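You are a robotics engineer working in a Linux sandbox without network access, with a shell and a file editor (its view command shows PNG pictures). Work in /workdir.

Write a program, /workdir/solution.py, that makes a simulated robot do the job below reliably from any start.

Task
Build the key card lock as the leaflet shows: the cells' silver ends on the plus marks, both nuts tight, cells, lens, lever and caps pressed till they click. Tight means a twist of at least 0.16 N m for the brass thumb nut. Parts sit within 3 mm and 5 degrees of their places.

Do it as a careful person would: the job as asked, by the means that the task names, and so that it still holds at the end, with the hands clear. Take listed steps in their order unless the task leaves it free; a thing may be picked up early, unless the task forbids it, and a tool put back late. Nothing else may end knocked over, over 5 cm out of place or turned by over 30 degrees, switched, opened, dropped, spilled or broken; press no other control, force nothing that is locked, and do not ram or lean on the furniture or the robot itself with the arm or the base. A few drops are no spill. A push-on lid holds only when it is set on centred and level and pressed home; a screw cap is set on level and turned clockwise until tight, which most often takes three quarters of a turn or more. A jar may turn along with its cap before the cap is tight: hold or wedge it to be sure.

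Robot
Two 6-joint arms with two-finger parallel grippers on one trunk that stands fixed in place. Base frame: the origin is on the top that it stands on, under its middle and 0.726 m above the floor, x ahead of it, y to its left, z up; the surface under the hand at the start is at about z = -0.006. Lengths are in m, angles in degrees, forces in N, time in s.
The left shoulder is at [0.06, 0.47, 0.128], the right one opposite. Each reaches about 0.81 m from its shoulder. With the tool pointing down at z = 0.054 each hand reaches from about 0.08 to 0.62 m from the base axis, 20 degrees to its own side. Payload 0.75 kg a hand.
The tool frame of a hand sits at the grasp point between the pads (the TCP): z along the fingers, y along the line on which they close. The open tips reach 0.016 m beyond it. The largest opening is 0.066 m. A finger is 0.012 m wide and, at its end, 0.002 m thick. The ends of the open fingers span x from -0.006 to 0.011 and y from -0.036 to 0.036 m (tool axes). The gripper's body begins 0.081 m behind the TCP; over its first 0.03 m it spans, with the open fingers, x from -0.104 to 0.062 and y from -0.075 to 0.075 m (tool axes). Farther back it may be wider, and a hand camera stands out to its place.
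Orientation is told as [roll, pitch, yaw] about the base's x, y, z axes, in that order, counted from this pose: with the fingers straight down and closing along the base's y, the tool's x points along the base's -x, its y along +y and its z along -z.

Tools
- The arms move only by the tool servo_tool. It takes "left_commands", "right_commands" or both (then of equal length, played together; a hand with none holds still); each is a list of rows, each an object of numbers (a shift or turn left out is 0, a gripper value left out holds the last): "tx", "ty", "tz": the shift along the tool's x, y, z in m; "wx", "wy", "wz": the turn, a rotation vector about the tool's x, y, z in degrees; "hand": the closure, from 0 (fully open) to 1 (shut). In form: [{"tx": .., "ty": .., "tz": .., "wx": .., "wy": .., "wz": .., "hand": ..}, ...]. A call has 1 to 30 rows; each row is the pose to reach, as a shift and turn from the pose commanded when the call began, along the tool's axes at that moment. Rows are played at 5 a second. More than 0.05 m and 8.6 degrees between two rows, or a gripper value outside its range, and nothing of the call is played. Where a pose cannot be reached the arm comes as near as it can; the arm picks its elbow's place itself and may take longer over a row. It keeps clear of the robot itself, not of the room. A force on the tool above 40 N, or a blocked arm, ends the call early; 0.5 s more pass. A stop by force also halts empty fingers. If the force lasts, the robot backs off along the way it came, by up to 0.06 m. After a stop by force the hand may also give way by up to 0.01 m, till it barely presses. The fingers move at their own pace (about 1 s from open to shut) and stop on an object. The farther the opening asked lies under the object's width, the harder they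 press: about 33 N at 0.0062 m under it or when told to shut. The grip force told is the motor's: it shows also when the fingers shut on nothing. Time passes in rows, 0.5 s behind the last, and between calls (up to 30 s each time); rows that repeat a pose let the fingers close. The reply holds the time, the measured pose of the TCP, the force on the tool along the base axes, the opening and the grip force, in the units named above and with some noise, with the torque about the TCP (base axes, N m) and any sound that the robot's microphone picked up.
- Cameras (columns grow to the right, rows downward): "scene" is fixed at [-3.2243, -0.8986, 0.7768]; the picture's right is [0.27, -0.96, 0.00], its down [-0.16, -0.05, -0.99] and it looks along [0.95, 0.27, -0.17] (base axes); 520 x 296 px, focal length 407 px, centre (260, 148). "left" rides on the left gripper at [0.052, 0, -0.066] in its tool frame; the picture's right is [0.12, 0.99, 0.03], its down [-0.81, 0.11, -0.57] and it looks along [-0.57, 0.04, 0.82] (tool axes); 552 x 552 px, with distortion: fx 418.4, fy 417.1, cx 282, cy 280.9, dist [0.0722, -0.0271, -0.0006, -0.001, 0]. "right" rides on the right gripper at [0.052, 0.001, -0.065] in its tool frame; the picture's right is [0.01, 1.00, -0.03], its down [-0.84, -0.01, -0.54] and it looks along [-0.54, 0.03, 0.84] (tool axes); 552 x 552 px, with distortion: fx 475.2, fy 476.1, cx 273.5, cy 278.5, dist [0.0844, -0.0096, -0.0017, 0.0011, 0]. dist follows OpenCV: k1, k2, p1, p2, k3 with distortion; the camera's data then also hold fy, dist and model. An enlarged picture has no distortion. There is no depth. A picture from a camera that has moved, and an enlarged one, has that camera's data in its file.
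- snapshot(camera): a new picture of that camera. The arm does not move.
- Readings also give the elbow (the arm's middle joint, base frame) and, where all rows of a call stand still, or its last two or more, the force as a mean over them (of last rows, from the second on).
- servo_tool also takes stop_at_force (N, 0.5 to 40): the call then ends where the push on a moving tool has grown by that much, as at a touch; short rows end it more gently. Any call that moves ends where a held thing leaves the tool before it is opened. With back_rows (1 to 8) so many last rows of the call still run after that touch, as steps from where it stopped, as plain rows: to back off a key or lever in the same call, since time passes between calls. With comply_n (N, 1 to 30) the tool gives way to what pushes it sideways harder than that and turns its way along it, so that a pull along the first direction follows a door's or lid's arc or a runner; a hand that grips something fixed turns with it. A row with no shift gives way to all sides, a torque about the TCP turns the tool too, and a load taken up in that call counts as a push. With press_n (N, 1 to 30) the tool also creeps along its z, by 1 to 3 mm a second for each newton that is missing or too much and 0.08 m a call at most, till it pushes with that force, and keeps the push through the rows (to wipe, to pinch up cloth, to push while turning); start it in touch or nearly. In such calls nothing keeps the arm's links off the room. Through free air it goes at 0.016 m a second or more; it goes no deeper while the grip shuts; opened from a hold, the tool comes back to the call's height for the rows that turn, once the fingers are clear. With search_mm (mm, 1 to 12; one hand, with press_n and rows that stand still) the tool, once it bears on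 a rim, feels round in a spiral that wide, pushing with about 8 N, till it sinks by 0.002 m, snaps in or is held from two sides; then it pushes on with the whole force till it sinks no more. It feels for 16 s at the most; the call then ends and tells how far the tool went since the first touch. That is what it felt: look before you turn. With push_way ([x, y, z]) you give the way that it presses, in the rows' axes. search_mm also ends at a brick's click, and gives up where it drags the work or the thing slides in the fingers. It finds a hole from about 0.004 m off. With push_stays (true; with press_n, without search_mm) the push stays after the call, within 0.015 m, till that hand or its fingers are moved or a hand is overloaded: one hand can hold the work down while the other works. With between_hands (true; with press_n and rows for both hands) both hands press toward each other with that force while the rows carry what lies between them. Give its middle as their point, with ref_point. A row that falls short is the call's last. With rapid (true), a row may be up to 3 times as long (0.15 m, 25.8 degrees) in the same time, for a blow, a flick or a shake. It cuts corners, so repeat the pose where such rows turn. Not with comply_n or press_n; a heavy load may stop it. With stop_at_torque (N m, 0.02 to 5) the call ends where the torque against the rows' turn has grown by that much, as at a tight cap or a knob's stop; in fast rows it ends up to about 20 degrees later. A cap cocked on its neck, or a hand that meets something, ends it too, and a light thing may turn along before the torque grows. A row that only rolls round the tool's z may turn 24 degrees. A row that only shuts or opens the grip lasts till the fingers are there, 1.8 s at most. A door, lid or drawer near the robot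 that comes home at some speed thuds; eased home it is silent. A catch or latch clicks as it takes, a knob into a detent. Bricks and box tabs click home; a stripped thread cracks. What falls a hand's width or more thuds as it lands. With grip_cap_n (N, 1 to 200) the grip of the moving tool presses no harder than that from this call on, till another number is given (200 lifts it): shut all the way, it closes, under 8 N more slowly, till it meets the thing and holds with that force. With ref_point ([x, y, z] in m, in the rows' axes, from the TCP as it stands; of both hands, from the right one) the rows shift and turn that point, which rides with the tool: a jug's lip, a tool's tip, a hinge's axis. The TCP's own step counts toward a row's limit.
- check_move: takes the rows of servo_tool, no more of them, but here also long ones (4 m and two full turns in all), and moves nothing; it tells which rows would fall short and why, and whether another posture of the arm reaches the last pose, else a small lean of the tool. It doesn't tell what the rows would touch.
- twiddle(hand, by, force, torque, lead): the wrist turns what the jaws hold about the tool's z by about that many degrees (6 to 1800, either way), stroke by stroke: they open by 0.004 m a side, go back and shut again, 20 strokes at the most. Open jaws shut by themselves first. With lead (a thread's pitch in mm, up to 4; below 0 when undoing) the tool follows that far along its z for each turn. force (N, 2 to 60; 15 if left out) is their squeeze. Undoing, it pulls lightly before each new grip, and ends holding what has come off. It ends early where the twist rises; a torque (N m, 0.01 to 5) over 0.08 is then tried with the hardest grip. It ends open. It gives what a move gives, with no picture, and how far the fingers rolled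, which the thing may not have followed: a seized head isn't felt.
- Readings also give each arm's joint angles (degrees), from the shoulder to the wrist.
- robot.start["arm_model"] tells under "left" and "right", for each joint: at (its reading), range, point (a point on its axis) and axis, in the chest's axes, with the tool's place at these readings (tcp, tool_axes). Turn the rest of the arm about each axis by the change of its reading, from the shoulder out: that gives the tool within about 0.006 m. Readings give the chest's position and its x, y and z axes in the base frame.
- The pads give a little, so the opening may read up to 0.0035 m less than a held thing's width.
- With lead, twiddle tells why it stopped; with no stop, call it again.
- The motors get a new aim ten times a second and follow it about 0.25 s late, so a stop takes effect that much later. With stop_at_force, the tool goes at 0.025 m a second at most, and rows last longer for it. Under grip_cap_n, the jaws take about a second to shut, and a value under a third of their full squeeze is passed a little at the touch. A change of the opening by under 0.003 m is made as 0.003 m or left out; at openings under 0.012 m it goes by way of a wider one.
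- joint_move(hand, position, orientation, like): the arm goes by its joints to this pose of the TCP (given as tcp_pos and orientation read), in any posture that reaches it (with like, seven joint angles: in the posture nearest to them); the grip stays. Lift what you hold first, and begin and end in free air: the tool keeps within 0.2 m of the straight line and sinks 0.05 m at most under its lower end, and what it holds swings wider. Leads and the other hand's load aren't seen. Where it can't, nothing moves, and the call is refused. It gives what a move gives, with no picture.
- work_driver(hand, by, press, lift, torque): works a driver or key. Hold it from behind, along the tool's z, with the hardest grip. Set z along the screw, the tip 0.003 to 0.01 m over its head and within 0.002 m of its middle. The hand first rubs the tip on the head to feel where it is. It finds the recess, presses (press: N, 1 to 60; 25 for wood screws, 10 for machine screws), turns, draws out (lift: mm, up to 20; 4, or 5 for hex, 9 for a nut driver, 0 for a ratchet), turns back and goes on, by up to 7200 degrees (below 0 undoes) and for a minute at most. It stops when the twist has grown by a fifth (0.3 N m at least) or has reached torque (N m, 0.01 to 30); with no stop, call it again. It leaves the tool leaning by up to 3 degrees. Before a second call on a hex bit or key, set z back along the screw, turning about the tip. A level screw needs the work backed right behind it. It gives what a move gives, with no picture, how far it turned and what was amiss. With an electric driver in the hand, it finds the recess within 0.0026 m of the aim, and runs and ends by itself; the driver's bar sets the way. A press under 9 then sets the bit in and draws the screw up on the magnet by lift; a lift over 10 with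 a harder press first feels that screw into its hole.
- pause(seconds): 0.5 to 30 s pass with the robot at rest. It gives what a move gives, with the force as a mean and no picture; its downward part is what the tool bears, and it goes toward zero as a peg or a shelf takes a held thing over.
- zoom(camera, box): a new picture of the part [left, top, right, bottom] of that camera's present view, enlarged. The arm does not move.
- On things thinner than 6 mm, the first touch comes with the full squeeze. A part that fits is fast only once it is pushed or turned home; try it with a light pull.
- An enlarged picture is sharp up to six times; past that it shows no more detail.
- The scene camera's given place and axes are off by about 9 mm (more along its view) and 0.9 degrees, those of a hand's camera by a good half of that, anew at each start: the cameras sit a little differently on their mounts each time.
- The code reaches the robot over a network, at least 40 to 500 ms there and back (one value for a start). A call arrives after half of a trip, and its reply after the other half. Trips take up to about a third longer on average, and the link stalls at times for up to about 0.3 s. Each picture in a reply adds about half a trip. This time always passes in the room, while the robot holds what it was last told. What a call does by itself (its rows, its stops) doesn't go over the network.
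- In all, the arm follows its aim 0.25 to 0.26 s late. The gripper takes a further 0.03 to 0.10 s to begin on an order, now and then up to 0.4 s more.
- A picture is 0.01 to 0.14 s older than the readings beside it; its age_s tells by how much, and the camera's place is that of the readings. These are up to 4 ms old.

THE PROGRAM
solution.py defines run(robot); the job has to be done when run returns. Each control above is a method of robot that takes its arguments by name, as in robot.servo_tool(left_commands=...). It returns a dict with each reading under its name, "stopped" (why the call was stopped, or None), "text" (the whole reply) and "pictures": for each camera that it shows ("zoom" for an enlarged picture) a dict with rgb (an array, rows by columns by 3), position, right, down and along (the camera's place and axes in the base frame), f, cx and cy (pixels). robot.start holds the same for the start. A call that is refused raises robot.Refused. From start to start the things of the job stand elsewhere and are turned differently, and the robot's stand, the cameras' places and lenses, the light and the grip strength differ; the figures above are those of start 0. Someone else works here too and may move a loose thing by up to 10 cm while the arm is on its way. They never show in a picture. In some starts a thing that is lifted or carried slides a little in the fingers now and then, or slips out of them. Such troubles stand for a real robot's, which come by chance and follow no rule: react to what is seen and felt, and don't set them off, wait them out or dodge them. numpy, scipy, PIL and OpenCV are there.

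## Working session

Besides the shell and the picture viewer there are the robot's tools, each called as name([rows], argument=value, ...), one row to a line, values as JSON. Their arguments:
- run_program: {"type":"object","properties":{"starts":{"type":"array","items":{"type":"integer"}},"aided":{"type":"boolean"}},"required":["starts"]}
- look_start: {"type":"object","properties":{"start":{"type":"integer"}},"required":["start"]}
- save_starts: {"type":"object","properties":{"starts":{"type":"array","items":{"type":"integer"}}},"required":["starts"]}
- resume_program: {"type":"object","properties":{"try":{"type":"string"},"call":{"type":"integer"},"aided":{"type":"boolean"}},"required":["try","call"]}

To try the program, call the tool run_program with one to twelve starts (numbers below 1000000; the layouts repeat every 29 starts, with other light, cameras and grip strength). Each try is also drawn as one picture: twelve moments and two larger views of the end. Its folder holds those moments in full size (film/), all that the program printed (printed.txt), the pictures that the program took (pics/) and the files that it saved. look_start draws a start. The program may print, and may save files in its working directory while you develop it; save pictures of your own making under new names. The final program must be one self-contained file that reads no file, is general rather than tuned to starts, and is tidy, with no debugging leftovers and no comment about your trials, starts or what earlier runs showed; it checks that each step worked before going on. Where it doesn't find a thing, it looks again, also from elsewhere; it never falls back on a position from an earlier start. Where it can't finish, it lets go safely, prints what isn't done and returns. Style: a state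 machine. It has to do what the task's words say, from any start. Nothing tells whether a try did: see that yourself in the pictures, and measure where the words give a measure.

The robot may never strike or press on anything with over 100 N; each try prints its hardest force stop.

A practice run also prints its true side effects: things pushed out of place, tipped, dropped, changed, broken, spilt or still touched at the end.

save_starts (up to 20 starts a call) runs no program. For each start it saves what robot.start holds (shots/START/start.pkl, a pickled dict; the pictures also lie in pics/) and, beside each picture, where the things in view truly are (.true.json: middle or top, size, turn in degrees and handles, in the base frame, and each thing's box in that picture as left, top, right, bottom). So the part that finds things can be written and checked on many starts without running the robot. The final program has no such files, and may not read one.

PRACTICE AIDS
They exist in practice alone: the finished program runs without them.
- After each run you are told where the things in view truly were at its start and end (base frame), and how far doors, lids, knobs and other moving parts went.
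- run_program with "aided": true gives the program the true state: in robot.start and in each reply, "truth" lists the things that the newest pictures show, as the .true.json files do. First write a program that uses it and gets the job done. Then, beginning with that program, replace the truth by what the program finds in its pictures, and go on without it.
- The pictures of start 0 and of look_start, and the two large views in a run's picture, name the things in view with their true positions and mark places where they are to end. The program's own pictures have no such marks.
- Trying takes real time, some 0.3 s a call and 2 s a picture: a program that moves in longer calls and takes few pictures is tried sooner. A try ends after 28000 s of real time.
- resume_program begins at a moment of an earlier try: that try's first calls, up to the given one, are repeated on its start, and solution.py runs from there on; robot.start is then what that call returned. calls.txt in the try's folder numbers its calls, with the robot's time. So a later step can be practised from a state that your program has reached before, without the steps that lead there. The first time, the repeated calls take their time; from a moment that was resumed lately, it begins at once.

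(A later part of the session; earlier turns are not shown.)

View /workdir/view/ov0.png

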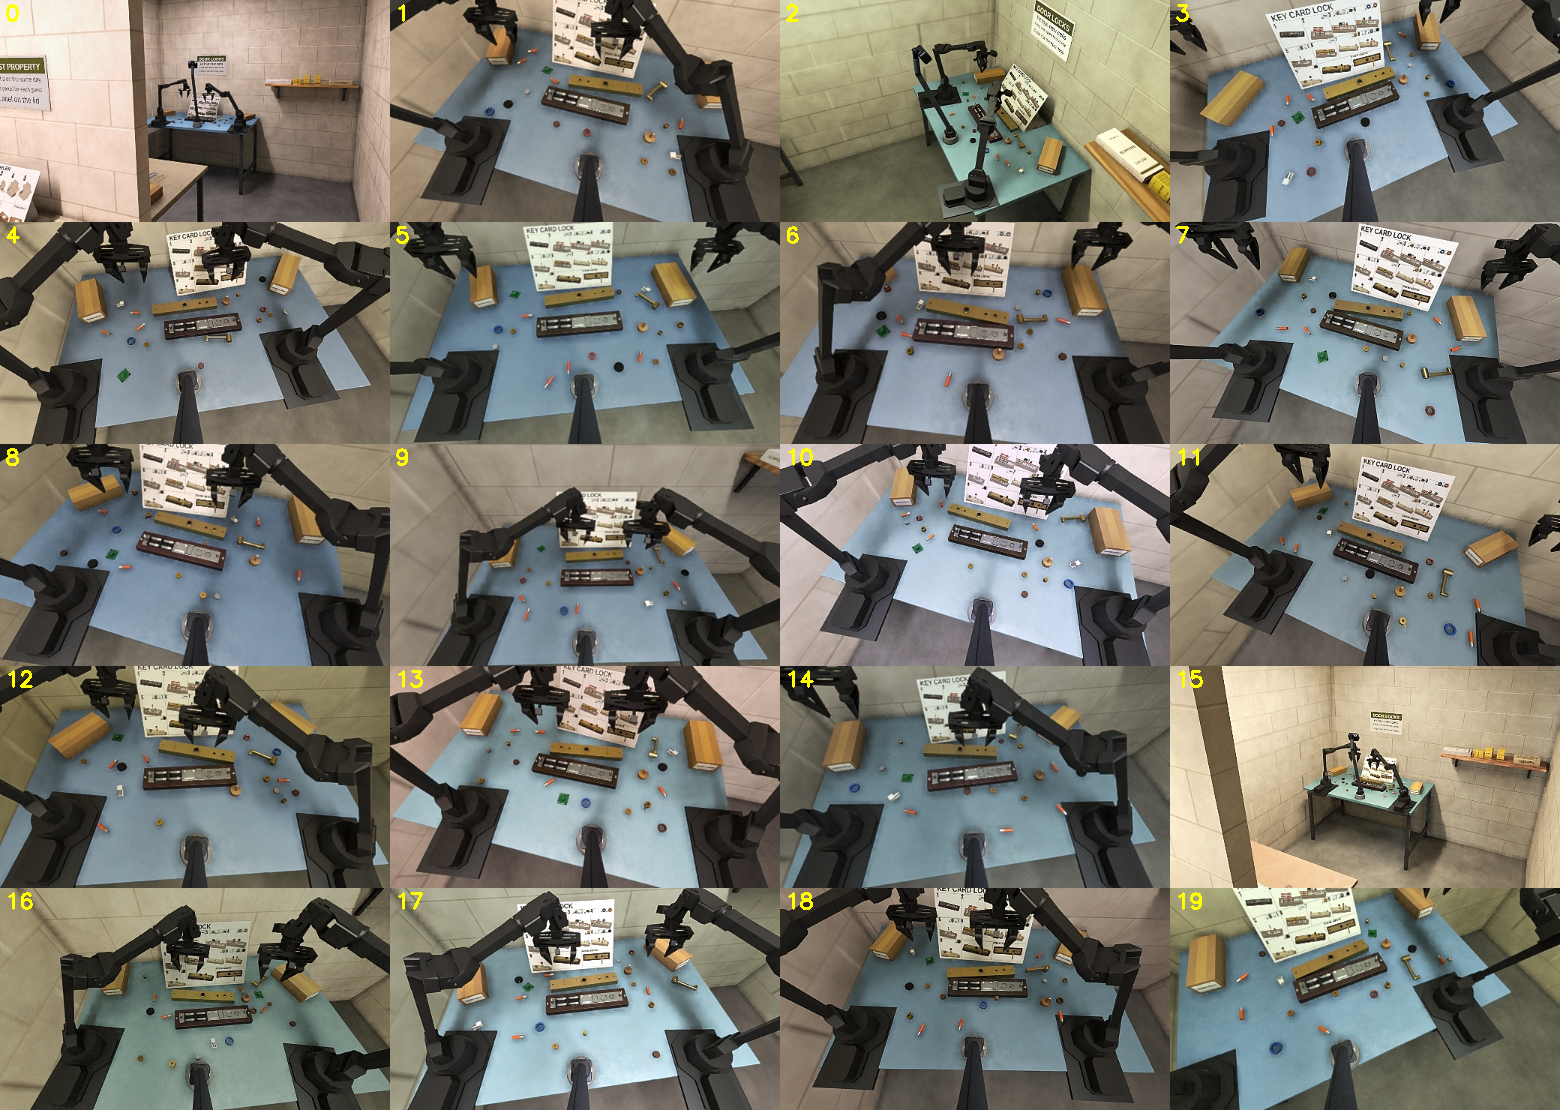

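```bash
cd /workdir && cat > dev/things.py <<'E'
import json,collections
d=collections.defaultdict(list)
for i in range(40):
    for t in json.load(open(f'shots/{i}/pics/000_scene.true.json'))['things']:
        d[t['name']].append((i,t))
for n,l in d.items():
    print(n,len(l))
    for i,t in l[:70 if 'cell' not in n else 30]:
        print('   ',i,{k:v for k,v in t.items() if k not in('name','box')}.values())
E
python3 dev/things.py | sed 's/dict_values//' | tr -d '()' | head -c 29000
```

```text
lock motor 36
    0 [[0.414, 0.246, 0.002], [0.019, 0.039, 0.018], 148.0, 0, [-0.006, 0.011]]
    1 [[0.078, -0.336, 0.0], [0.02, 0.043, 0.019], 178.0, 0, [-0.009, 0.01]]
    2 [[0.377, -0.386, 0.006], [0.02, 0.042, 0.019], -52.0, 0, [-0.003, 0.016]]
    3 [[-0.045, 0.28, 0.007], [0.02, 0.042, 0.019], -118.0, 0, [-0.003, 0.016]]
    4 [[0.452, 0.295, 0.007], [0.018, 0.039, 0.018], 8.0, 0, [-0.002, 0.016]]
    5 [[0.479, -0.337, 0.003], [0.02, 0.041, 0.019], -46.0, 0, [-0.007, 0.012]]
    6 [[0.393, 0.275, 0.007], [0.021, 0.043, 0.02], 61.0, 0, [-0.002, 0.017]]
    7 [[0.585, 0.371, 0.008], [0.02, 0.042, 0.019], -12.0, 0, [-0.001, 0.018]]
    8 [[0.491, -0.124, 0.002], [0.019, 0.039, 0.018], -68.0, 0, [-0.006, 0.011]]
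    9 [[0.189, -0.287, -0.001], [0.019, 0.04, 0.018], -163.0, 0, [-0.01, 0.008]]
    10 [[0.266, -0.375, 0.004], [0.019, 0.039, 0.018], 28.0, 0, [-0.005, 0.012]]
    11 [[0.357, 0.366, 0.0], [0.02, 0.042, 0.019], -67.0, 0, [-0.009, 0.01]]
    12 [[0.195, 0.316, 0.001], [0.019, 0.04, 0.018], 107.0, 0, [-0.008, 0.01]]
    13 [[0.433, -0.35, 0.0], [0.019, 0.04, 0.018], -40.0, 0, [-0.009, 0.009]]
    14 [[0.2, 0.327, 0.003], [0.02, 0.041, 0.019], -141.0, 0, [-0.007, 0.012]]
    16 [[0.136, -0.052, 0.006], [0.019, 0.039, 0.018], 111.0, 0, [-0.003, 0.015]]
    17 [[0.189, 0.452, 0.003], [0.019, 0.041, 0.018], 37.0, 0, [-0.006, 0.012]]
    18 [[0.507, 0.369, 0.009], [0.019, 0.04, 0.018], -59.0, 0, [0.0, 0.018]]
    19 [[0.397, 0.16, 0.008], [0.02, 0.043, 0.019], -74.0, 0, [-0.002, 0.017]]
    20 [[0.389, 0.347, 0.009], [0.02, 0.042, 0.019], -142.0, 0, [-0.001, 0.018]]
    21 [[0.373, 0.444, 0.007], [0.02, 0.041, 0.019], 52.0, 0, [-0.002, 0.017]]
    22 [[0.131, 0.078, 0.001], [0.019, 0.039, 0.018], -161.0, 0, [-0.008, 0.01]]
    23 [[0.514, -0.3, 0.007], [0.019, 0.039, 0.018], -111.0, 0, [-0.002, 0.016]]
    24 [[0.416, 0.238, 0.006], [0.019, 0.04, 0.018], 107.0, 0, [-0.003, 0.015]]
    26 [[0.363, -0.448, 0.009], [0.019, 0.04, 0.018], -96.0, 0, [0.0, 0.018]]
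    27 [[0.444, 0.435, 0.007], [0.019, 0.04, 0.018], 150.0, 0, [-0.002, 0.016]]
    29 [[0.414, 0.246, 0.002], [0.019, 0.039, 0.018], 148.0, 0, [-0.006, 0.011]]
    30 [[0.078, -0.336, 0.0], [0.02, 0.043, 0.019], 178.0, 0, [-0.009, 0.01]]
    31 [[0.377, -0.386, 0.006], [0.02, 0.042, 0.019], -52.0, 0, [-0.003, 0.016]]
    32 [[-0.045, 0.28, 0.007], [0.02, 0.042, 0.019], -118.0, 0, [-0.003, 0.016]]
    33 [[0.452, 0.295, 0.007], [0.018, 0.039, 0.018], 8.0, 0, [-0.002, 0.016]]
    34 [[0.479, -0.337, 0.003], [0.02, 0.041, 0.019], -46.0, 0, [-0.007, 0.012]]
    35 [[0.393, 0.275, 0.007], [0.021, 0.043, 0.02], 61.0, 0, [-0.002, 0.017]]
    36 [[0.585, 0.371, 0.008], [0.02, 0.042, 0.019], -12.0, 0, [-0.001, 0.018]]
    37 [[0.491, -0.124, 0.002], [0.019, 0.039, 0.018], -68.0, 0, [-0.006, 0.011]]
    38 [[0.189, -0.287, -0.001], [0.019, 0.04, 0.018], -163.0, 0, [-0.01, 0.008]]
spring ring 34
    0 [[0.463, 0.242, -0.001], [0.037, 0.037, 0.01], -95.0, 0, [-0.006, 0.004]]
    1 [[0.201, 0.472, -0.004], [0.04, 0.04, 0.011], 53.0, 0, [-0.009, 0.002]]
    3 [[0.232, -0.516, 0.003], [0.04, 0.04, 0.011], -4.0, 0, [-0.003, 0.008]]
    4 [[0.23, 0.237, 0.004], [0.037, 0.037, 0.01], -33.0, 0, [-0.002, 0.009]]
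    5 [[0.27, 0.388, -0.001], [0.039, 0.039, 0.011], -115.0, 0, [-0.007, 0.004]]
    6 [[0.481, -0.321, 0.003], [0.041, 0.041, 0.011], 45.0, 0, [-0.002, 0.009]]
    7 [[0.325, 0.59, 0.004], [0.04, 0.04, 0.011], 20.0, 0, [-0.001, 0.01]]
    8 [[0.369, 0.405, -0.001], [0.037, 0.037, 0.01], -76.0, 0, [-0.006, 0.004]]
    9 [[0.123, 0.11, -0.004], [0.038, 0.038, 0.011], -26.0, 0, [-0.01, 0.001]]
    10 [[0.172, -0.341, 0.0], [0.037, 0.037, 0.01], -96.0, 0, [-0.005, 0.005]]
    11 [[0.072, -0.267, -0.004], [0.04, 0.04, 0.011], 40.0, 0, [-0.009, 0.002]]
    12 [[0.454, -0.331, -0.003], [0.038, 0.038, 0.01], 100.0, 0, [-0.008, 0.002]]
    13 [[0.143, 0.033, -0.003], [0.038, 0.038, 0.01], -6.0, 0, [-0.009, 0.002]]
    14 [[0.241, 0.506, -0.001], [0.039, 0.039, 0.011], 142.0, 0, [-0.007, 0.004]]
    16 [[0.154, -0.123, 0.002], [0.037, 0.037, 0.01], 7.0, 0, [-0.003, 0.007]]
    17 [[0.183, 0.182, -0.001], [0.038, 0.038, 0.011], 56.0, 0, [-0.006, 0.005]]
    18 [[0.199, -0.034, 0.005], [0.038, 0.038, 0.011], -113.0, 0, [0.0, 0.01]]
    19 [[0.117, 0.225, 0.004], [0.04, 0.04, 0.011], -30.0, 0, [-0.002, 0.009]]
    20 [[0.376, 0.234, 0.005], [0.04, 0.04, 0.011], -147.0, 0, [-0.001, 0.01]]
    21 [[0.289, -0.217, 0.003], [0.039, 0.039, 0.011], 43.0, 0, [-0.002, 0.009]]
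    22 [[0.443, 0.239, -0.003], [0.037, 0.037, 0.01], 84.0, 0, [-0.008, 0.002]]
    24 [[0.193, 0.382, 0.002], [0.038, 0.038, 0.01], 31.0, 0, [-0.003, 0.007]]
    25 [[0.376, -0.377, 0.003], [0.038, 0.038, 0.011], 130.0, 0, [-0.002, 0.008]]
    26 [[0.411, 0.37, 0.005], [0.038, 0.038, 0.01], 164.0, 0, [0.0, 0.011]]
    27 [[0.172, 0.377, 0.003], [0.038, 0.038, 0.01], 173.0, 0, [-0.002, 0.009]]
    29 [[0.463, 0.242, -0.001], [0.037, 0.037, 0.01], -95.0, 0, [-0.006, 0.004]]
    30 [[0.201, 0.472, -0.004], [0.04, 0.04, 0.011], 53.0, 0, [-0.009, 0.002]]
    31 [[0.21, -0.169, 0.002], [0.04, 0.04, 0.011], 16.0, 0, [-0.003, 0.008]]
    32 [[0.232, -0.516, 0.003], [0.04, 0.04, 0.011], -4.0, 0, [-0.003, 0.008]]
    33 [[0.23, 0.237, 0.004], [0.037, 0.037, 0.01], -33.0, 0, [-0.002, 0.009]]
    35 [[0.481, -0.321, 0.003], [0.041, 0.041, 0.011], 45.0, 0, [-0.002, 0.009]]
    36 [[0.325, 0.59, 0.004], [0.04, 0.04, 0.011], 20.0, 0, [-0.001, 0.01]]
    37 [[0.369, 0.405, -0.001], [0.037, 0.037, 0.01], -76.0, 0, [-0.006, 0.004]]
    38 [[0.123, 0.11, -0.004], [0.038, 0.038, 0.011], -26.0, 0, [-0.01, 0.001]]
lock cover 40
    0 [[0.403, 0.037, 0.01], [0.329, 0.056, 0.032], -109.0, 0, [-0.006, 0.026]]
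    1 [[0.391, -0.048, 0.008], [0.358, 0.061, 0.035], 85.0, 0, [-0.009, 0.026]]
    2 [[0.424, 0.13, 0.014], [0.352, 0.06, 0.035], 101.0, 0, [-0.003, 0.031]]
    3 [[0.317, -0.072, 0.015], [0.357, 0.061, 0.035], -79.0, 0, [-0.003, 0.032]]
    4 [[0.373, -0.037, 0.014], [0.326, 0.055, 0.032], -91.0, 0, [-0.002, 0.03]]
    5 [[0.434, 0.011, 0.01], [0.346, 0.059, 0.034], -82.0, 0, [-0.007, 0.027]]
    6 [[0.353, 0.057, 0.015], [0.363, 0.062, 0.036], -102.0, 0, [-0.002, 0.033]]
    7 [[0.375, 0.022, 0.016], [0.356, 0.061, 0.035], -95.0, 0, [-0.001, 0.034]]
    8 [[0.428, 0.08, 0.01], [0.328, 0.056, 0.032], -101.0, 0, [-0.006, 0.026]]
    9 [[0.447, -0.019, 0.007], [0.337, 0.057, 0.033], -81.0, 0, [-0.01, 0.023]]
    10 [[0.462, 0.083, 0.011], [0.327, 0.056, 0.032], 78.0, 0, [-0.005, 0.027]]
    11 [[0.386, 0.151, 0.008], [0.353, 0.06, 0.035], -96.0, 0, [-0.009, 0.025]]
    12 [[0.41, 0.033, 0.008], [0.335, 0.057, 0.033], -97.0, 0, [-0.008, 0.025]]
    13 [[0.392, 0.057, 0.008], [0.335, 0.057, 0.033], 90.0, 0, [-0.009, 0.024]]
    14 [[0.428, 0.059, 0.011], [0.348, 0.059, 0.034], -93.0, 0, [-0.007, 0.028]]
    15 [[0.424, 0.116, 0.016], [0.362, 0.062, 0.036], 87.0, 0, [-0.002, 0.034]]
    16 [[0.38, 0.01, 0.013], [0.329, 0.056, 0.032], -88.0, 0, [-0.003, 0.03]]
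    17 [[0.424, -0.013, 0.011], [0.343, 0.058, 0.034], -80.0, 0, [-0.006, 0.028]]
    18 [[0.373, -0.018, 0.016], [0.338, 0.057, 0.033], -84.0, 0, [0.0, 0.033]]
    19 [[0.421, -0.077, 0.016], [0.359, 0.061, 0.035], -81.0, 0, [-0.002, 0.033]]
    20 [[0.459, -0.041, 0.017], [0.354, 0.06, 0.035], -82.0, 0, [-0.001, 0.034]]
    21 [[0.377, 0.026, 0.015], [0.347, 0.059, 0.034], -102.0, 0, [-0.002, 0.032]]
    22 [[0.46, -0.104, 0.008], [0.328, 0.056, 0.032], -89.0, 0, [-0.008, 0.024]]
    23 [[0.394, 0.027, 0.015], [0.329, 0.056, 0.032], -91.0, 0, [-0.002, 0.031]]
    24 [[0.35, -0.042, 0.013], [0.336, 0.057, 0.033], -90.0, 0, [-0.003, 0.03]]
    25 [[0.325, -0.014, 0.015], [0.34, 0.058, 0.033], -90.0, 0, [-0.002, 0.031]]
    26 [[0.429, 0.012, 0.017], [0.336, 0.057, 0.033], -84.0, 0, [0.0, 0.033]]
    27 [[0.402, 0.084, 0.015], [0.335, 0.057, 0.033], -93.0, 0, [-0.002, 0.031]]
    28 [[0.396, 0.091, 0.008], [0.329, 0.056, 0.032], -102.0, 0, [-0.008, 0.024]]
    29 [[0.403, 0.037, 0.01], [0.329, 0.056, 0.032], -109.0, 0, [-0.006, 0.026]]
    30 [[0.391, -0.048, 0.008], [0.358, 0.061, 0.035], 85.0, 0, [-0.009, 0.026]]
    31 [[0.424, 0.13, 0.014], [0.352, 0.06, 0.035], 101.0, 0, [-0.003, 0.031]]
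    32 [[0.317, -0.072, 0.015], [0.357, 0.061, 0.035], -79.0, 0, [-0.003, 0.032]]
    33 [[0.373, -0.037, 0.014], [0.326, 0.055, 0.032], -91.0, 0, [-0.002, 0.03]]
    34 [[0.434, 0.011, 0.01], [0.346, 0.059, 0.034], -82.0, 0, [-0.007, 0.027]]
    35 [[0.353, 0.057, 0.015], [0.363, 0.062, 0.036], -102.0, 0, [-0.002, 0.033]]
    36 [[0.375, 0.022, 0.016], [0.356, 0.061, 0.035], -95.0, 0, [-0.001, 0.034]]
    37 [[0.428, 0.08, 0.01], [0.328, 0.056, 0.032], -101.0, 0, [-0.006, 0.026]]
    38 [[0.447, -0.019, 0.007], [0.337, 0.057, 0.033], -81.0, 0, [-0.01, 0.023]]
    39 [[0.462, 0.083, 0.011], [0.327, 0.056, 0.032], 78.0, 0, [-0.005, 0.027]]
orange lock cell 133
    0 [[0.485, 0.451, 0.0], [0.047, 0.013, 0.013], -90.0, 0, [-0.006, 0.006]]
    0 [[0.289, 0.31, 0.0], [0.047, 0.013, 0.013], 93.0, 0, [-0.006, 0.006]]
    1 [[0.61, 0.378, -0.002], [0.051, 0.014, 0.014], 108.0, 0, [-0.009, 0.005]]
    1 [[0.405, 0.208, -0.002], [0.051, 0.014, 0.014], 60.0, 0, [-0.009, 0.005]]
    1 [[0.222, -0.389, -0.002], [0.051, 0.014, 0.014], -23.0, 0, [-0.009, 0.005]]
    1 [[0.521, 0.416, -0.002], [0.051, 0.014, 0.014], 134.0, 0, [-0.009, 0.005]]
    2 [[0.285, 0.401, 0.004], [0.05, 0.014, 0.014], -41.0, 0, [-0.003, 0.011]]
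    2 [[0.311, -0.312, 0.004], [0.05, 0.014, 0.014], -80.0, 0, [-0.003, 0.011]]
    3 [[0.158, 0.349, 0.004], [0.051, 0.014, 0.014], -176.0, 0, [-0.003, 0.011]]
    3 [[0.605, -0.38, 0.004], [0.051, 0.014, 0.014], 35.0, 0, [-0.003, 0.011]]
    3 [[0.288, 0.173, 0.004], [0.051, 0.014, 0.014], -148.0, 0, [-0.003, 0.011]]
    3 [[0.297, 0.283, 0.004], [0.051, 0.014, 0.014], 178.0, 0, [-0.003, 0.011]]
    4 [[0.297, 0.192, 0.005], [0.047, 0.013, 0.013], -51.0, 0, [-0.002, 0.011]]
    4 [[0.292, 0.353, 0.005], [0.047, 0.013, 0.013], -122.0, 0, [-0.002, 0.011]]
    4 [[0.385, 0.22, 0.005], [0.047, 0.013, 0.013], 84.0, 0, [-0.002, 0.011]]
    5 [[0.025, 0.138, 0.0], [0.049, 0.013, 0.013], 145.0, 0, [-0.007, 0.007]]
    5 [[0.116, -0.237, 0.0], [0.049, 0.013, 0.013], -19.0, 0, [-0.007, 0.007]]
    5 [[0.339, 0.264, 0.0], [0.049, 0.013, 0.013], -80.0, 0, [-0.007, 0.007]]
    5 [[0.076, 0.062, 0.0], [0.049, 0.013, 0.013], 179.0, 0, [-0.007, 0.007]]
    6 [[0.324, -0.364, 0.005], [0.052, 0.014, 0.014], -111.0, 0, [-0.002, 0.012]]
    6 [[0.236, 0.298, 0.005], [0.052, 0.014, 0.014], -103.0, 0, [-0.002, 0.012]]
    6 [[0.059, 0.108, 0.005], [0.052, 0.014, 0.014], -12.0, 0, [-0.002, 0.012]]
    6 [[0.311, 0.345, 0.005], [0.052, 0.014, 0.014], -142.0, 0, [-0.002, 0.012]]
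    7 [[0.238, 0.44, 0.005], [0.051, 0.014, 0.014], 95.0, 0, [-0.001, 0.012]]
    7 [[0.344, -0.337, 0.005], [0.051, 0.014, 0.014], -145.0, 0, [-0.001, 0.012]]
    7 [[0.234, 0.312, 0.005], [0.051, 0.014, 0.014], -133.0, 0, [-0.001, 0.012]]
    7 [[0.196, -0.397, 0.005], [0.051, 0.014, 0.014], -69.0, 0, [-0.001, 0.012]]
    8 [[0.234, -0.375, 0.0], [0.047, 0.013, 0.013], 168.0, 0, [-0.006, 0.006]]
    8 [[0.468, 0.507, 0.0], [0.047, 0.013, 0.013], 81.0, 0, [-0.006, 0.006]]
    8 [[0.191, 0.307, 0.0], [0.047, 0.013, 0.013], 98.0, 0, [-0.006, 0.006]]
door lever 31
    0 [[0.388, -0.19, 0.004], [0.026, 0.12, 0.036], 177.0, 90, [-0.011, 0.02]]
    1 [[0.389, -0.302, 0.003], [0.028, 0.131, 0.04], 135.0, 90, [-0.014, 0.02]]
    2 [[0.455, -0.149, 0.009], [0.028, 0.129, 0.039], 89.0, 90, [-0.008, 0.025]]
    3 [[0.494, -0.271, 0.009], [0.028, 0.13, 0.039], -179.0, 90, [-0.008, 0.026]]
    4 [[0.174, -0.166, 0.009], [0.026, 0.119, 0.036], 80.0, 90, [-0.006, 0.025]]
    5 [[0.406, -0.327, 0.005], [0.027, 0.126, 0.038], 43.0, 90, [-0.011, 0.021]]
    7 [[0.077, -0.29, 0.01], [0.028, 0.13, 0.039], -81.0, 90, [-0.006, 0.027]]
    8 [[0.364, -0.193, 0.004], [0.026, 0.12, 0.036], -100.0, 90, [-0.011, 0.02]]
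    9 [[0.496, -0.406, 0.002], [0.026, 0.123, 0.037], -174.0, 90, [-0.014, 0.017]]
    10 [[0.526, -0.397, 0.006], [0.026, 0.119, 0.036], 101.0, 90, [-0.01, 0.021]]
    11 [[0.259, -0.237, 0.002], [0.028, 0.129, 0.039], 175.0, 90, [-0.014, 0.019]]
    14 [[0.566, -0.233, 0.005], [0.027, 0.127, 0.038], -30.0, 90, [-0.011, 0.021]]
    15 [[0.409, -0.168, 0.018], [0.028, 0.132, 0.04], -180.0, 0, [-0.002, 0.038]]
    16 [[0.529, -0.318, 0.008], [0.026, 0.12, 0.036], -48.0, 90, [-0.007, 0.024]]
    18 [[0.408, -0.31, 0.018], [0.026, 0.123, 0.037], -170.0, 0, [0.0, 0.037]]
    20 [[0.068, -0.245, 0.011], [0.028, 0.129, 0.039], -179.0, 90, [-0.006, 0.028]]
    21 [[0.386, -0.279, 0.009], [0.027, 0.127, 0.038], -92.0, 90, [-0.007, 0.026]]
    22 [[0.092, -0.607, 0.003], [0.026, 0.12, 0.036], -12.0, 90, [-0.012, 0.018]]
    23 [[0.392, -0.287, 0.009], [0.026, 0.12, 0.036], -176.0, 90, [-0.006, 0.025]]
    25 [[0.054, -0.266, 0.009], [0.027, 0.124, 0.038], -54.0, 90, [-0.007, 0.025]]
    26 [[0.179, -0.067, 0.011], [0.026, 0.123, 0.037], -176.0, 90, [-0.005, 0.027]]
    27 [[0.423, -0.23, 0.009], [0.026, 0.122, 0.037], 33.0, 90, [-0.006, 0.025]]
    28 [[0.307, -0.165, 0.003], [0.026, 0.12, 0.036], -97.0, 90, [-0.013, 0.018]]
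    29 [[0.388, -0.19, 0.004], [0.026, 0.12, 0.036], 177.0, 90, [-0.011, 0.02]]
    31 [[0.455, -0.149, 0.009], [0.028, 0.129, 0.039], 89.0, 90, [-0.008, 0.025]]
    33 [[0.174, -0.166, 0.009], [0.026, 0.119, 0.036], 80.0, 90, [-0.006, 0.025]]
    34 [[0.406, -0.327, 0.005], [0.027, 0.126, 0.038], 43.0, 90, [-0.011, 0.021]]
    35 [[0.328, -0.227, 0.01], [0.028, 0.133, 0.04], -86.0, 90, [-0.007, 0.027]]
    36 [[0.077, -0.29, 0.01], [0.028, 0.13, 0.039], -81.0, 90, [-0.006, 0.027]]
    37 [[0.364, -0.193, 0.004], [0.026, 0.12, 0.036], -100.0, 90, [-0.011, 0.02]]
    39 [[0.526, -0.397, 0.006], [0.026, 0.119, 0.036], 101.0, 90, [-0.01, 0.021]]
card lock leaflet 10
    0 [[0.6, 0.074, 0.122], [0.406, 0.186, 0.257], -100.0, 0, [-0.006, 0.25]]
    2 [[0.576, 0.169, 0.137], [0.443, 0.203, 0.28], -79.0, 0, [-0.003, 0.276]]
    15 [[0.607, 0.051, 0.127], [0.407, 0.187, 0.257], -88.0, 0, [-0.002, 0.255]]
    23 [[0.586, -0.039, 0.135], [0.434, 0.199, 0.274], -91.0, 0, [-0.002, 0.272]]
    25 [[0.543, -0.125, 0.134], [0.432, 0.198, 0.273], -93.0, 0, [-0.002, 0.271]]
    26 [[0.597, -0.126, 0.123], [0.389, 0.178, 0.246], -91.0, 0, [0.0, 0.246]]
    28 [[0.547, -0.012, 0.123], [0.417, 0.191, 0.263], -104.0, 0, [-0.008, 0.255]]
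    35 [[0.563, 0.084, 0.128], [0.412, 0.189, 0.26], -94.0, 0, [-0.002, 0.258]]
    36 [[0.555, -0.107, 0.137], [0.439, 0.201, 0.277], -105.0, 0, [-0.001, 0.276]]
    39 [[0.637, -0.055, 0.137], [0.45, 0.206, 0.284], -98.0, 0, [-0.005, 0.279]]
circuit board 35
    1 [[0.476, 0.264, -0.002], [0.051, 0.045, 0.015], 67.0, 0, [-0.009, 0.006]]
    2 [[0.223, 0.463, 0.004], [0.05, 0.044, 0.015], 162.0, 0, [-0.003, 0.012]]
    3 [[0.203, 0.238, 0.005], [0.05, 0.044, 0.015], -150.0, 0, [-0.003, 0.012]]
    4 [[0.077, 0.266, 0.005], [0.046, 0.041, 0.014], -51.0, 0, [-0.002, 0.012]]
    5 [[0.48, 0.347, 0.001], [0.049, 0.043, 0.015], -108.0, 0, [-0.007, 0.008]]
    6 [[0.254, 0.409, 0.005], [0.051, 0.045, 0.015], 48.0, 0, [-0.002, 0.013]]
    7 [[0.112, 0.211, 0.006], [0.05, 0.044, 0.015], 23.0, 0, [-0.001, 0.014]]
    8 [[0.244, 0.381, 0.001], [0.046, 0.041, 0.014], 172.0, 0, [-0.006, 0.007]]
    9 [[0.493, 0.318, -0.003], [0.048, 0.042, 0.014], -130.0, 0, [-0.01, 0.005]]
    10 [[0.237, 0.338, 0.002], [0.046, 0.041, 0.014], -134.0, 0, [-0.005, 0.009]]
    11 [[0.499, 0.476, -0.002], [0.05, 0.044, 0.015], 0.0, 0, [-0.009, 0.006]]
    12 [[0.471, 0.414, -0.001], [0.047, 0.042, 0.014], -93.0, 0, [-0.008, 0.006]]
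    13 [[0.152, 0.128, -0.002], [0.048, 0.042, 0.014], -6.0, 0, [-0.009, 0.006]]
    14 [[0.29, 0.293, 0.001], [0.049, 0.043, 0.015], 87.0, 0, [-0.007, 0.008]]
    15 [[0.514, 0.337, 0.006], [0.051, 0.045, 0.015], -139.0, 0, [-0.002, 0.013]]
    16 [[0.431, -0.298, 0.004], [0.047, 0.041, 0.014], 8.0, 0, [-0.003, 0.011]]
    17 [[0.403, 0.275, 0.001], [0.049, 0.043, 0.015], 50.0, 0, [-0.006, 0.008]]
    18 [[0.451, 0.264, 0.007], [0.048, 0.042, 0.014], -156.0, 0, [0.0, 0.014]]
    19 [[0.521, -0.321, 0.006], [0.051, 0.045, 0.015], -24.0, 0, [-0.002, 0.013]]
    20 [[0.047, 0.262, 0.007], [0.05, 0.044, 0.015], 21.0, 0, [-0.001, 0.014]]
    21 [[0.28, 0.503, 0.005], [0.049, 0.043, 0.015], 99.0, 0, [-0.002, 0.013]]
    22 [[0.291, 0.191, -0.001], [0.046, 0.041, 0.014], -94.0, 0, [-0.008, 0.006]]
    24 [[0.223, -0.421, 0.004], [0.048, 0.042, 0.014], 124.0, 0, [-0.003, 0.011]]
    25 [[0.522, -0.385, 0.005], [0.048, 0.042, 0.014], 7.0, 0, [-0.002, 0.012]]
    26 [[0.56, 0.275, 0.007], [0.048, 0.042, 0.014], 169.0, 0, [0.0, 0.014]]
    27 [[0.317, 0.41, 0.005], [0.048, 0.042, 0.014], 18.0, 0, [-0.002, 0.012]]
    28 [[0.558, 0.296, -0.001], [0.047, 0.041, 0.014], -161.0, 0, [-0.008, 0.006]]
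    29 [[0.184, 0.354, 0.001], [0.047, 0.041, 0.014], 96.0, 0, [-0.006, 0.008]]
    30 [[0.476, 0.264, -0.002], [0.051, 0.045, 0.015], 67.0, 0, [-0.009, 0.006]]
    31 [[0.223, 0.463, 0.004], [0.05, 0.044, 0.015], 162.0, 0, [-0.003, 0.012]]
    32 [[0.203, 0.238, 0.005], [0.05, 0.044, 0.015], -150.0, 0, [-0.003, 0.012]]
    33 [[0.077, 0.266, 0.005], [0.046, 0.041, 0.014], -51.0, 0, [-0.002, 0.012]]
    34 [[0.48, 0.347, 0.001], [0.049, 0.043, 0.015], -108.0, 0, [-0.007, 0.008]]
    37 [[0.244, 0.381, 0.001], [0.046, 0.041, 0.014], 172.0, 0, [-0.006, 0.007]]
    38 [[0.493, 0.318, -0.003], [0.048, 0.042, 0.014], -130.0, 0, [-0.01, 0.005]]
reader coil 33
    1 [[0.143, 0.019, -0.004], [0.032, 0.032, 0.011], 30.0, 0, [-0.009, 0.002]]
    2 [[0.366, 0.359, 0.002], [0.032, 0.032, 0.011], 41.0, 0, [-0.003, 0.008]]
    3 [[-0.04, 0.193, 0.003], [0.032, 0.032, 0.011], -173.0, 0, [-0.003, 0.008]]
    4 [[0.296, -0.431, 0.004], [0.029, 0.029, 0.01], 122.0, 0, [-0.002, 0.009]]
    5 [[0.127, -0.036, -0.001], [0.031, 0.031, 0.011], 14.0, 0, [-0.007, 0.004]]
    6 [[0.489, 0.455, 0.003], [0.033, 0.033, 0.011], 155.0, 0, [-0.002, 0.009]]
    7 [[-0.07, -0.247, 0.004], [0.032, 0.032, 0.011], -99.0, 0, [-0.001, 0.01]]
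    8 [[0.616, 0.393, -0.001], [0.03, 0.03, 0.01], -62.0, 0, [-0.006, 0.004]]
    9 [[0.259, 0.352, -0.004], [0.03, 0.03, 0.011], 110.0, 0, [-0.01, 0.001]]
    10 [[0.41, 0.388, 0.0], [0.03, 0.03, 0.01], -1.0, 0, [-0.005, 0.005]]
    11 [[0.344, -0.162, -0.004], [0.032, 0.032, 0.011], 95.0, 0, [-0.009, 0.002]]
    12 [[0.528, -0.197, -0.003], [0.03, 0.03, 0.01], -146.0, 0, [-0.008, 0.002]]
    13 [[0.073, -0.262, -0.003], [0.03, 0.03, 0.01], -135.0, 0, [-0.009, 0.002]]
    14 [[0.222, 0.026, -0.001], [0.031, 0.031, 0.011], -31.0, 0, [-0.007, 0.004]]
    16 [[0.322, -0.252, 0.002], [0.03, 0.03, 0.01], -129.0, 0, [-0.003, 0.007]]
    17 [[0.66, -0.301, -0.001], [0.031, 0.031, 0.011], 138.0, 0, [-0.006, 0.005]]
    18 [[0.237, -0.397, 0.005], [0.031, 0.031, 0.011], -154.0, 0, [0.0, 0.01]]
    19 [[0.19, -0.191, 0.004], [0.032, 0.032, 0.011], 0.0, 0, [-0.002, 0.009]]
    20 [[0.408, -0.395, 0.005], [0.032, 0.032, 0.011], 78.0, 0, [-0.001, 0.01]]
    21 [[0.484, -0.301, 0.003], [0.031, 0.031, 0.011], -101.0, 0, [-0.002, 0.009]]
    22 [[0.164, -0.219, -0.003], [0.03, 0.03, 0.01], 149.0, 0, [-0.008, 0.002]]
    24 [[0.198, -0.512, 0.002], [0.03, 0.03, 0.01], 75.0, 0, [-0.003, 0.007]]
    26 [[0.184, -0.447, 0.005], [0.03, 0.03, 0.01], 101.0, 0, [0.0, 0.011]]
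    27 [[0.303, -0.228, 0.003], [0.03, 0.03, 0.01], 89.0, 0, [-0.002, 0.009]]
    28 [[0.324, 0.257, -0.003], [0.03, 0.03, 0.01], 145.0, 0, [-0.008, 0.002]]
    29 [[0.375, -0.259, -0.001], [0.03, 0.03, 0.01], 21.0, 0, [-0.006, 0.004]]
    30 [[0.143, 0.019, -0.004], [0.032, 0.032, 0.011], 30.0, 0, [-0.009, 0.002]]
    31 [[0.366, 0.359, 0.002], [0.032, 0.032, 0.011], 41.0, 0, [-0.003, 0.008]]
    32 [[-0.04, 0.193, 0.003], [0.032, 0.032, 0.011], -173.0, 0, [-0.003, 0.008]]
    33 [[0.296, -0.431, 0.004], [0.029, 0.029, 0.01], 122.0, 0, [-0.002, 0.009]]
    37 [[0.616, 0.393, -0.001], [0.03, 0.03, 0.01], -62.0, 0, [-0.006, 0.004]]
    38 [[0.259, 0.352, -0.004], [0.03, 0.03, 0.011], 110.0, 0, [-0.01, 0.001]]
    39 [[0.41, 0.388, 0.0], [0.03, 0.03, 0.01], -1.0, 0, [-0.005, 0.005]]
square spindle 18
    1 [[0.143, -0.242, 0.022], [0.008, 0.008, 0.055], 70.0, 0, [-0.005, 0.05]]
    2 [[0.377, -0.13, 0.028], [0.008, 0.008, 0.054], 165.0, 0, [0.001, 0.055]]
    4 [[0.374, -0.253, 0.027], [0.007, 0.007, 0.05], -17.0, 0, [0.002, 0.052]]
    6 [[0.159, -0.076, 0.029], [0.008, 0.008, 0.056], 179.0, 0, [0.002, 0.057]]
    9 [[0.363, -0.271, 0.02], [0.008, 0.008, 0.052], 27.0, 0, [-0.006, 0.046]]
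    12 [[0.236, -0.135, 0.021], [0.008, 0.008, 0.051], -58.0, 0, [-0.004, 0.047]]
    13 [[0.295, -0.203, 0.021], [0.008, 0.008, 0.051], -9.0, 0, [-0.005, 0.046]]
    16 [[0.391, -0.22, 0.026], [0.007, 0.007, 0.05], 119.0, 0, [0.001, 0.051]]
    17 [[0.505, -0.253, 0.024], [0.008, 0.008, 0.052], -7.0, 0, [-0.002, 0.05]]
    19 [[0.418, -0.349, 0.029], [0.008, 0.008, 0.055], 85.0, 0, [0.002, 0.057]]
    20 [[0.308, -0.289, 0.03], [0.008, 0.008, 0.054], -157.0, 0, [0.003, 0.057]]
    22 [[0.429, -0.333, 0.021], [0.007, 0.007, 0.05], -147.0, 0, [-0.004, 0.046]]
    24 [[0.366, -0.288, 0.026], [0.008, 0.008, 0.051], -54.0, 0, [0.0, 0.052]]
    25 [[0.346, -0.277, 0.028], [0.008, 0.008, 0.052], 113.0, 0, [0.002, 0.054]]
    30 [[0.143, -0.242, 0.022], [0.008, 0.008, 0.055], 70.0, 0, [-0.005, 0.05]]
    32 [[0.297, -0.288, 0.029], [0.008, 0.008, 0.055], 10.0, 0, [0.001, 0.056]]
    33 [[0.374, -0.253, 0.027], [0.007, 0.007, 0.05], -17.0, 0, [0.002, 0.052]]
    38 [[0.363, -0.271, 0.02], [0.008, 0.008, 0.052], 27.0, 0, [-0.006, 0.046]]
key cylinder 24
    1 [[0.202, -0.32, 0.003], [0.017, 0.017, 0.023], -32.0, 0, [-0.009, 0.014]]
    3 [[0.287, -0.413, 0.009], [0.017, 0.017, 0.023], 18.0, 0, [-0.003, 0.02]]
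    4 [[0.407, -0.33, 0.009], [0.016, 0.016, 0.021], -78.0, 0, [-0.002, 0.02]]
    5 [[0.221, -0.346, 0.005], [0.017, 0.017, 0.023], 23.0, 0, [-0.007, 0.016]]
    6 [[0.48, -0.273, 0.009], [0.018, 0.018, 0.024], 33.0, 0, [-0.002, 0.021]]
    7 [[0.098, -0.145, 0.01], [0.017, 0.017, 0.023], 56.0, 0, [-0.001, 0.022]]
    9 [[0.393, -0.339, 0.001], [0.016, 0.016, 0.022], 30.0, 0, [-0.01, 0.012]]
    10 [[0.171, -0.244, 0.005], [0.016, 0.016, 0.021], -172.0, 0, [-0.005, 0.016]]
    11 [[0.099, 0.038, 0.002], [0.017, 0.017, 0.023], 161.0, 0, [-0.009, 0.014]]
    12 [[0.21, -0.32, 0.003], [0.016, 0.016, 0.022], -27.0, 0, [-0.008, 0.014]]
    13 [[0.403, 0.439, 0.002], [0.016, 0.016, 0.022], -116.0, 0, [-0.009, 0.013]]
    14 [[0.493, 0.36, 0.005], [0.017, 0.017, 0.023], -77.0, 0, [-0.007, 0.016]]
    17 [[0.151, -0.014, 0.005], [0.016, 0.016, 0.022], -107.0, 0, [-0.006, 0.016]]
    18 [[0.232, -0.096, 0.011], [0.016, 0.016, 0.022], 168.0, 0, [0.0, 0.022]]
    19 [[0.602, -0.323, 0.01], [0.017, 0.017, 0.023], 137.0, 0, [-0.002, 0.021]]
    21 [[0.144, -0.258, 0.009], [0.017, 0.017, 0.023], -11.0, 0, [-0.002, 0.021]]
    24 [[0.194, 0.111, 0.007], [0.016, 0.016, 0.022], -39.0, 0, [-0.003, 0.018]]
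    27 [[0.134, -0.172, 0.009], [0.016, 0.016, 0.022], -112.0, 0, [-0.002, 0.02]]
    29 [[0.107, 0.228, 0.004], [0.016, 0.016, 0.021], -103.0, 0, [-0.006, 0.015]]
    30 [[0.202, -0.32, 0.003], [0.017, 0.017, 0.023], -32.0, 0, [-0.009, 0.014]]
    32 [[0.287, -0.413, 0.009], [0.017, 0.017, 0.023], 18.0, 0, [-0.003, 0.02]]
    33 [[0.407, -0.33, 0.009], [0.016, 0.016, 0.021], -78.0, 0, [-0.002, 0.02]]
    35 [[0.48, -0.273, 0.009], [0.018, 0.018, 0.024], 33.0, 0, [-0.002, 0.021]]
    38 [[0.393, -0.339, 0.001], [0.016, 0.016, 0.022], 30.0, 0, [-0.01, 0.012]]
brass thumb nut 58
    1 [[0.015, -0.315, -0.002], [0.024, 0.024, 0.014], -31.0, 0, [-0.009, 0.005]]
    1 [[0.045, -0.214, -0.002], [0.024, 0.024, 0.014], 124.0, 0, [-0.009, 0.005]]
    3 [[0.445, -0.385, 0.004], [0.024, 0.024, 0.014], 179.0, 0, [-0.003, 0.011]]
    3 [[0.197, -0.377, 0.004], [0.024, 0.024, 0.014], 99.0, 0, [-0.003, 0.011]]
    4 [[0.254, -0.456, 0.005], [0.022, 0.022, 0.013], -36.0, 0, [-0.002, 0.011]]
    4 [[0.199, 0.166, 0.005], [0.022, 0.022, 0.013], -33.0, 0, [-0.002, 0.011]]
    5 [[0.255, 0.315, 0.0], [0.024, 0.024, 0.014], 159.0, 0, [-0.007, 0.007]]
    5 [[0.089, -0.297, 0.0], [0.024, 0.024, 0.014], 83.0, 0, [-0.007, 0.007]]
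    6 [[0.265, -0.21, 0.005], [0.025, 0.025, 0.014], -118.0, 0, [-0.002, 0.012]]
    6 [[0.199, -0.167, 0.005], [0.025, 0.025, 0.014], -129.0, 0, [-0.002, 0.012]]
    7 [[0.379, -0.193, 0.006], [0.024, 0.024, 0.014], 55.0, 0, [-0.001, 0.013]]
    7 [[0.162, 0.017, 0.006], [0.024, 0.024, 0.014], -152.0, 0, [-0.001, 0.013]]
    8 [[0.18, 0.091, 0.0], [0.022, 0.022, 0.013], -32.0, 0, [-0.006, 0.007]]
    8 [[0.113, -0.01, 0.0], [0.022, 0.022, 0.013], 98.0, 0, [-0.006, 0.007]]
    9 [[0.253, 0.214, -0.003], [0.023, 0.023, 0.013], 14.0, 0, [-0.01, 0.004]]
    10 [[0.185, 0.075, 0.001], [0.022, 0.022, 0.013], 120.0, 0, [-0.005, 0.008]]
    10 [[0.182, -0.158, 0.001], [0.022, 0.022, 0.013], 16.0, 0, [-0.005, 0.008]]
    11 [[0.592, 0.364, -0.002], [0.024, 0.024, 0.014], 86.0, 0, [-0.009, 0.005]]
    11 [[0.178, -0.183, -0.002], [0.024, 0.024, 0.014], 83.0, 0, [-0.009, 0.005]]
    12 [[0.317, 0.514, -0.002], [0.023, 0.023, 0.013], -173.0, 0, [-0.008, 0.005]]
    12 [[0.085, 0.138, -0.002], [0.023, 0.023, 0.013], -118.0, 0, [-0.008, 0.005]]
    13 [[0.196, 0.493, -0.002], [0.023, 0.023, 0.013], 15.0, 0, [-0.009, 0.005]]
    13 [[0.123, -0.136, -0.002], [0.023, 0.023, 0.013], 41.0, 0, [-0.009, 0.005]]
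    14 [[0.221, -0.082, 0.0], [0.024, 0.024, 0.014], 96.0, 0, [-0.007, 0.007]]
    14 [[0.184, -0.212, 0.0], [0.024, 0.024, 0.014], 78.0, 0, [-0.007, 0.007]]
    16 [[0.043, 0.248, 0.004], [0.022, 0.022, 0.013], -164.0, 0, [-0.003, 0.01]]
    16 [[0.371, -0.341, 0.004], [0.022, 0.022, 0.013], 121.0, 0, [-0.003, 0.01]]
    17 [[0.097, 0.106, 0.001], [0.023, 0.023, 0.014], 162.0, 0, [-0.006, 0.008]]
    17 [[0.414, -0.27, 0.001], [0.023, 0.023, 0.014], 59.0, 0, [-0.006, 0.008]]
    18 [[0.286, 0.243, 0.007], [0.023, 0.023, 0.013], -30.0, 0, [0.0, 0.013]]
    18 [[0.354, -0.447, 0.007], [0.023, 0.023, 0.013], 110.0, 0, [0.0, 0.013]]
    19 [[0.249, -0.041, 0.005], [0.025, 0.025, 0.014], 176.0, 0, [-0.002, 0.012]]
    19 [[0.229, 0.148, 0.005], [0.025, 0.025, 0.014], 149.0, 0, [-0.002, 0.012]]
    20 [[0.193, 0.253, 0.006], [0.024, 0.024, 0.014], 116.0, 0, [-0.001, 0.013]]
    20 [[0.196, -0.148, 0.006], [0.024, 0.024, 0.014], 23.0, 0, [-0.001, 0.013]]
    21 [[0.077, 0.059, 0.005], [0.024, 0.024, 0.014], 174.0, 0, [-0.002, 0.012]]
    21 [[0.087, -0.181, 0.005], [0.024, 0.024, 0.014], -70.0, 0, [-0.002, 0.012]]
    22 [[0.44, -0.467, -0.001], [0.022, 0.022, 0.013], 32.0, 0, [-0.008, 0.005]]
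    22 [[0.224, 0.109, -0.001], [0.022, 0.022, 0.013], 87.0, 0, [-0.008, 0.005]]
    23 [[0.389, -0.208, 0.005], [0.022, 0.022, 0.013], -26.0, 0, [-0.002, 0.011]]
    24 [[0.573, -0.366, 0.003], [0.023, 0.023, 0.013], 64.0, 0, [-0.003, 0.01]]
    24 [[0.144, -0.328, 0.003], [0.023, 0.023, 0.013], -41.0, 0, [-0.003, 0.01]]
    25 [[0.313, -0.366, 0.005], [0.023, 0.023, 0.013], 1.0, 0, [-0.002, 0.011]]
    27 [[0.157, 0.008, 0.005], [0.023, 0.023, 0.013], 145.0, 0, [-0.002, 0.012]]
    27 [[0.166, -0.051, 0.005], [0.023, 0.023, 0.013], -35.0, 0, [-0.002, 0.012]]
    29 [[0.21, -0.269, 0.0], [0.023, 0.023, 0.013], 86.0, 0, [-0.006, 0.007]]
    29 [[0.056, -0.236, 0.0], [0.023, 0.023, 0.013], 157.0, 0, [-0.006, 0.007]]
    30 [[0.015, -0.315, -0.002], [0.024, 0.024, 0.014], -31.0, 0, [-0.009, 0.005]]
    30 [[0.045, -0.214, -0.002], [0.024, 0.024, 0.014], 124.0, 0, [-0.009, 0.005]]
    31 [[0.11, 0.084, 0.004], [0.024, 0.024, 0.014], 39.0, 0, [-0.003, 0.011]]
    31 [[0.24, 0.612, 0.004], [0.024, 0.024, 0.014], 26.0, 0, [-0.003, 0.011]]
    32 [[0.445, -0.385, 0.004], [0.024, 0.024, 0.014], 179.0, 0, [-0.003, 0.011]]
    32 [[0.197, -0.377, 0.004], [0.024, 0.024, 0.014], 99.0, 0, [-0.003, 0.011]]
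    33 [[0.199, 0.166, 0.005], [0.022, 0.022, 0.013], -33.0, 0, [-0.002, 0.011]]
    37 [[0.18, 0.091, 0.0], [0.022, 0.022, 0.013], -32.0, 0, [-0.006, 0.007]]
    37 [[0.113, -0.01, 0.0], [0.022, 0.022, 0.013], 98.0, 0, [-0.006, 0.007]]
    38 [[0.253, 0.214, -0.003], [0.023, 0.023, 0.013], 14.0, 0, [-0.01, 0.004]]
    38 [[0.326, 0.341, -0.003], [0.023, 0.023, 0.013], 54.0, 0, [-0.01, 0.004]]
reader lens 35
    1 [[0.248, 0.4, -0.003], [0.043, 0.043, 0.013], -40.0, 0, [-0.009, 0.004]]
    2 [[0.146, -0.06, 0.003], [0.042, 0.042, 0.013], 73.0, 0, [-0.003, 0.01]]
    3 [[0.118, -0.057, 0.004], [0.042, 0.042, 0.013], 43.0, 0, [-0.003, 0.01]]
    4 [[0.496, -0.504, 0.004], [0.039, 0.039, 0.012], 90.0, 0, [-0.002, 0.01]]
    5 [[0.075, -0.142, 0.0], [0.041, 0.041, 0.013], 123.0, 0, [-0.007, 0.006]]
    6 [[0.33, 0.438, 0.004], [0.043, 0.043, 0.013], -144.0, 0, [-0.002, 0.011]]
    7 [[0.469, 0.23, 0.005], [0.042, 0.042, 0.013], -33.0, 0, [-0.001, 0.012]]
    8 [[0.191, 0.44, 0.0], [0.039, 0.039, 0.012], -162.0, 0, [-0.006, 0.006]]
    9 [[0.379, -0.524, -0.003], [0.04, 0.04, 0.012], -15.0, 0, [-0.01, 0.003]]
    10 [[0.352, -0.226, 0.001], [0.039, 0.039, 0.012], 123.0, 0, [-0.005, 0.007]]
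    11 [[0.192, 0
```

```bash
cd /workdir && python3 dev/things.py | sed 's/dict_values//' | tr -d '()' | awk '/^[a-z]/{n=0; print; next} {if(n++<3) print}' | tail -22; cat > solution.py <<'E'
import numpy as np, cv2, os, json, sys
def run(robot):
    print(os.getcwd(), [m for m in dir(robot) if not m.startswith('_')])
    print(json.dumps(robot.start.get('truth')))
    r=robot.zoom(camera='scene',box=[175,0,300,100])
    print({k:(v.shape if hasattr(v,'shape') else v) for k,v in r['pictures']['zoom'].items()})
    print(r['text'])
    r=robot.zoom(camera='scene',box=[190,100,320,170])
    r=robot.joint_move(hand='left',position=[0.30,0.10,0.20],orientation=[0,0,0])
    print(r['text'])
    r=robot.snapshot(camera='left')
    print(r['text'], r.keys())
    print(json.dumps(r.get('truth')))
    r=robot.joint_move(hand='left',position=[0.36,0.04,0.24],orientation=[0,-25,0])
    print(r['text'])
    r=robot.snapshot(camera='left')
    for b in ([0,0,300,300],[252,0,552,300],[0,252,300,552],[252,252,552,552]):
        r=robot.zoom(camera='left',box=b)
    print({k:(v.shape if hasattr(v,'shape') else v) for k,v in r['pictures']['zoom'].items()})
    r=robot.joint_move(hand='left',position=[0.24,0.10,0.10],orientation=[0,20,0])
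    print(r['text'])
    r=robot.snapshot(camera='left')
    r=robot.joint_move(hand='left',position=[0.26,-0.05,0.10],orientation=[0,20,0])
    print(r['text'])
    r=robot.snapshot(camera='left')
    r=robot.servo_tool(left_commands=[{'tz':0.01},{'tz':0.02}])
    print(r['text'], r.keys(), r['pictures'].keys())
E
```

```text
    2 [[0.365, 0.507, 0.003], [0.024, 0.024, 0.012], -167.0, 0, [-0.003, 0.009]]
    3 [[0.38, -0.353, 0.003], [0.024, 0.024, 0.012], -75.0, 0, [-0.003, 0.009]]
wooden spindle holder 5
    2 [[0.377, -0.13, 0.008], [0.044, 0.044, 0.022], -88.0, 0, [-0.003, 0.019]]
    25 [[0.346, -0.277, 0.008], [0.042, 0.042, 0.021], -77.0, 0, [-0.002, 0.019]]
    26 [[0.358, -0.27, 0.011], [0.042, 0.042, 0.021], -99.0, 0, [0.0, 0.021]]
carton of spare cells 7
    2 [[0.474, 0.62, 0.028], [0.115, 0.25, 0.062], -89.0, 0, [-0.003, 0.059]]
    15 [[0.497, 0.589, 0.03], [0.115, 0.236, 0.063], -104.0, 0, [-0.002, 0.061]]
    26 [[0.553, 0.443, 0.032], [0.103, 0.228, 0.064], -133.0, 0, [0.0, 0.064]]
lever hub 33
    3 [[0.069, 0.151, 0.006], [0.037, 0.025, 0.018], 90.0, 0, [-0.003, 0.015]]
    4 [[0.239, -0.392, 0.007], [0.034, 0.023, 0.017], 139.0, 0, [-0.002, 0.015]]
    5 [[0.255, -0.448, 0.002], [0.036, 0.024, 0.018], -36.0, 0, [-0.007, 0.011]]
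lever cap 6
    8 [[0.224, 0.578, -0.001], [0.026, 0.026, 0.011], -141.0, 0, [-0.006, 0.005]]
    26 [[0.352, 0.249, 0.006], [0.027, 0.027, 0.011], 130.0, 0, [0.0, 0.011]]
    31 [[0.181, 0.03, 0.003], [0.028, 0.028, 0.012], -141.0, 0, [-0.003, 0.009]]
carton of blank cards 4
    25 [[0.452, -0.551, 0.026], [0.116, 0.224, 0.057], -92.0, 0, [-0.002, 0.055]]
    34 [[0.491, -0.465, 0.023], [0.118, 0.243, 0.06], -83.0, 0, [-0.007, 0.053]]
    35 [[0.482, -0.468, 0.03], [0.111, 0.255, 0.064], -90.0, 0, [-0.002, 0.062]]
```

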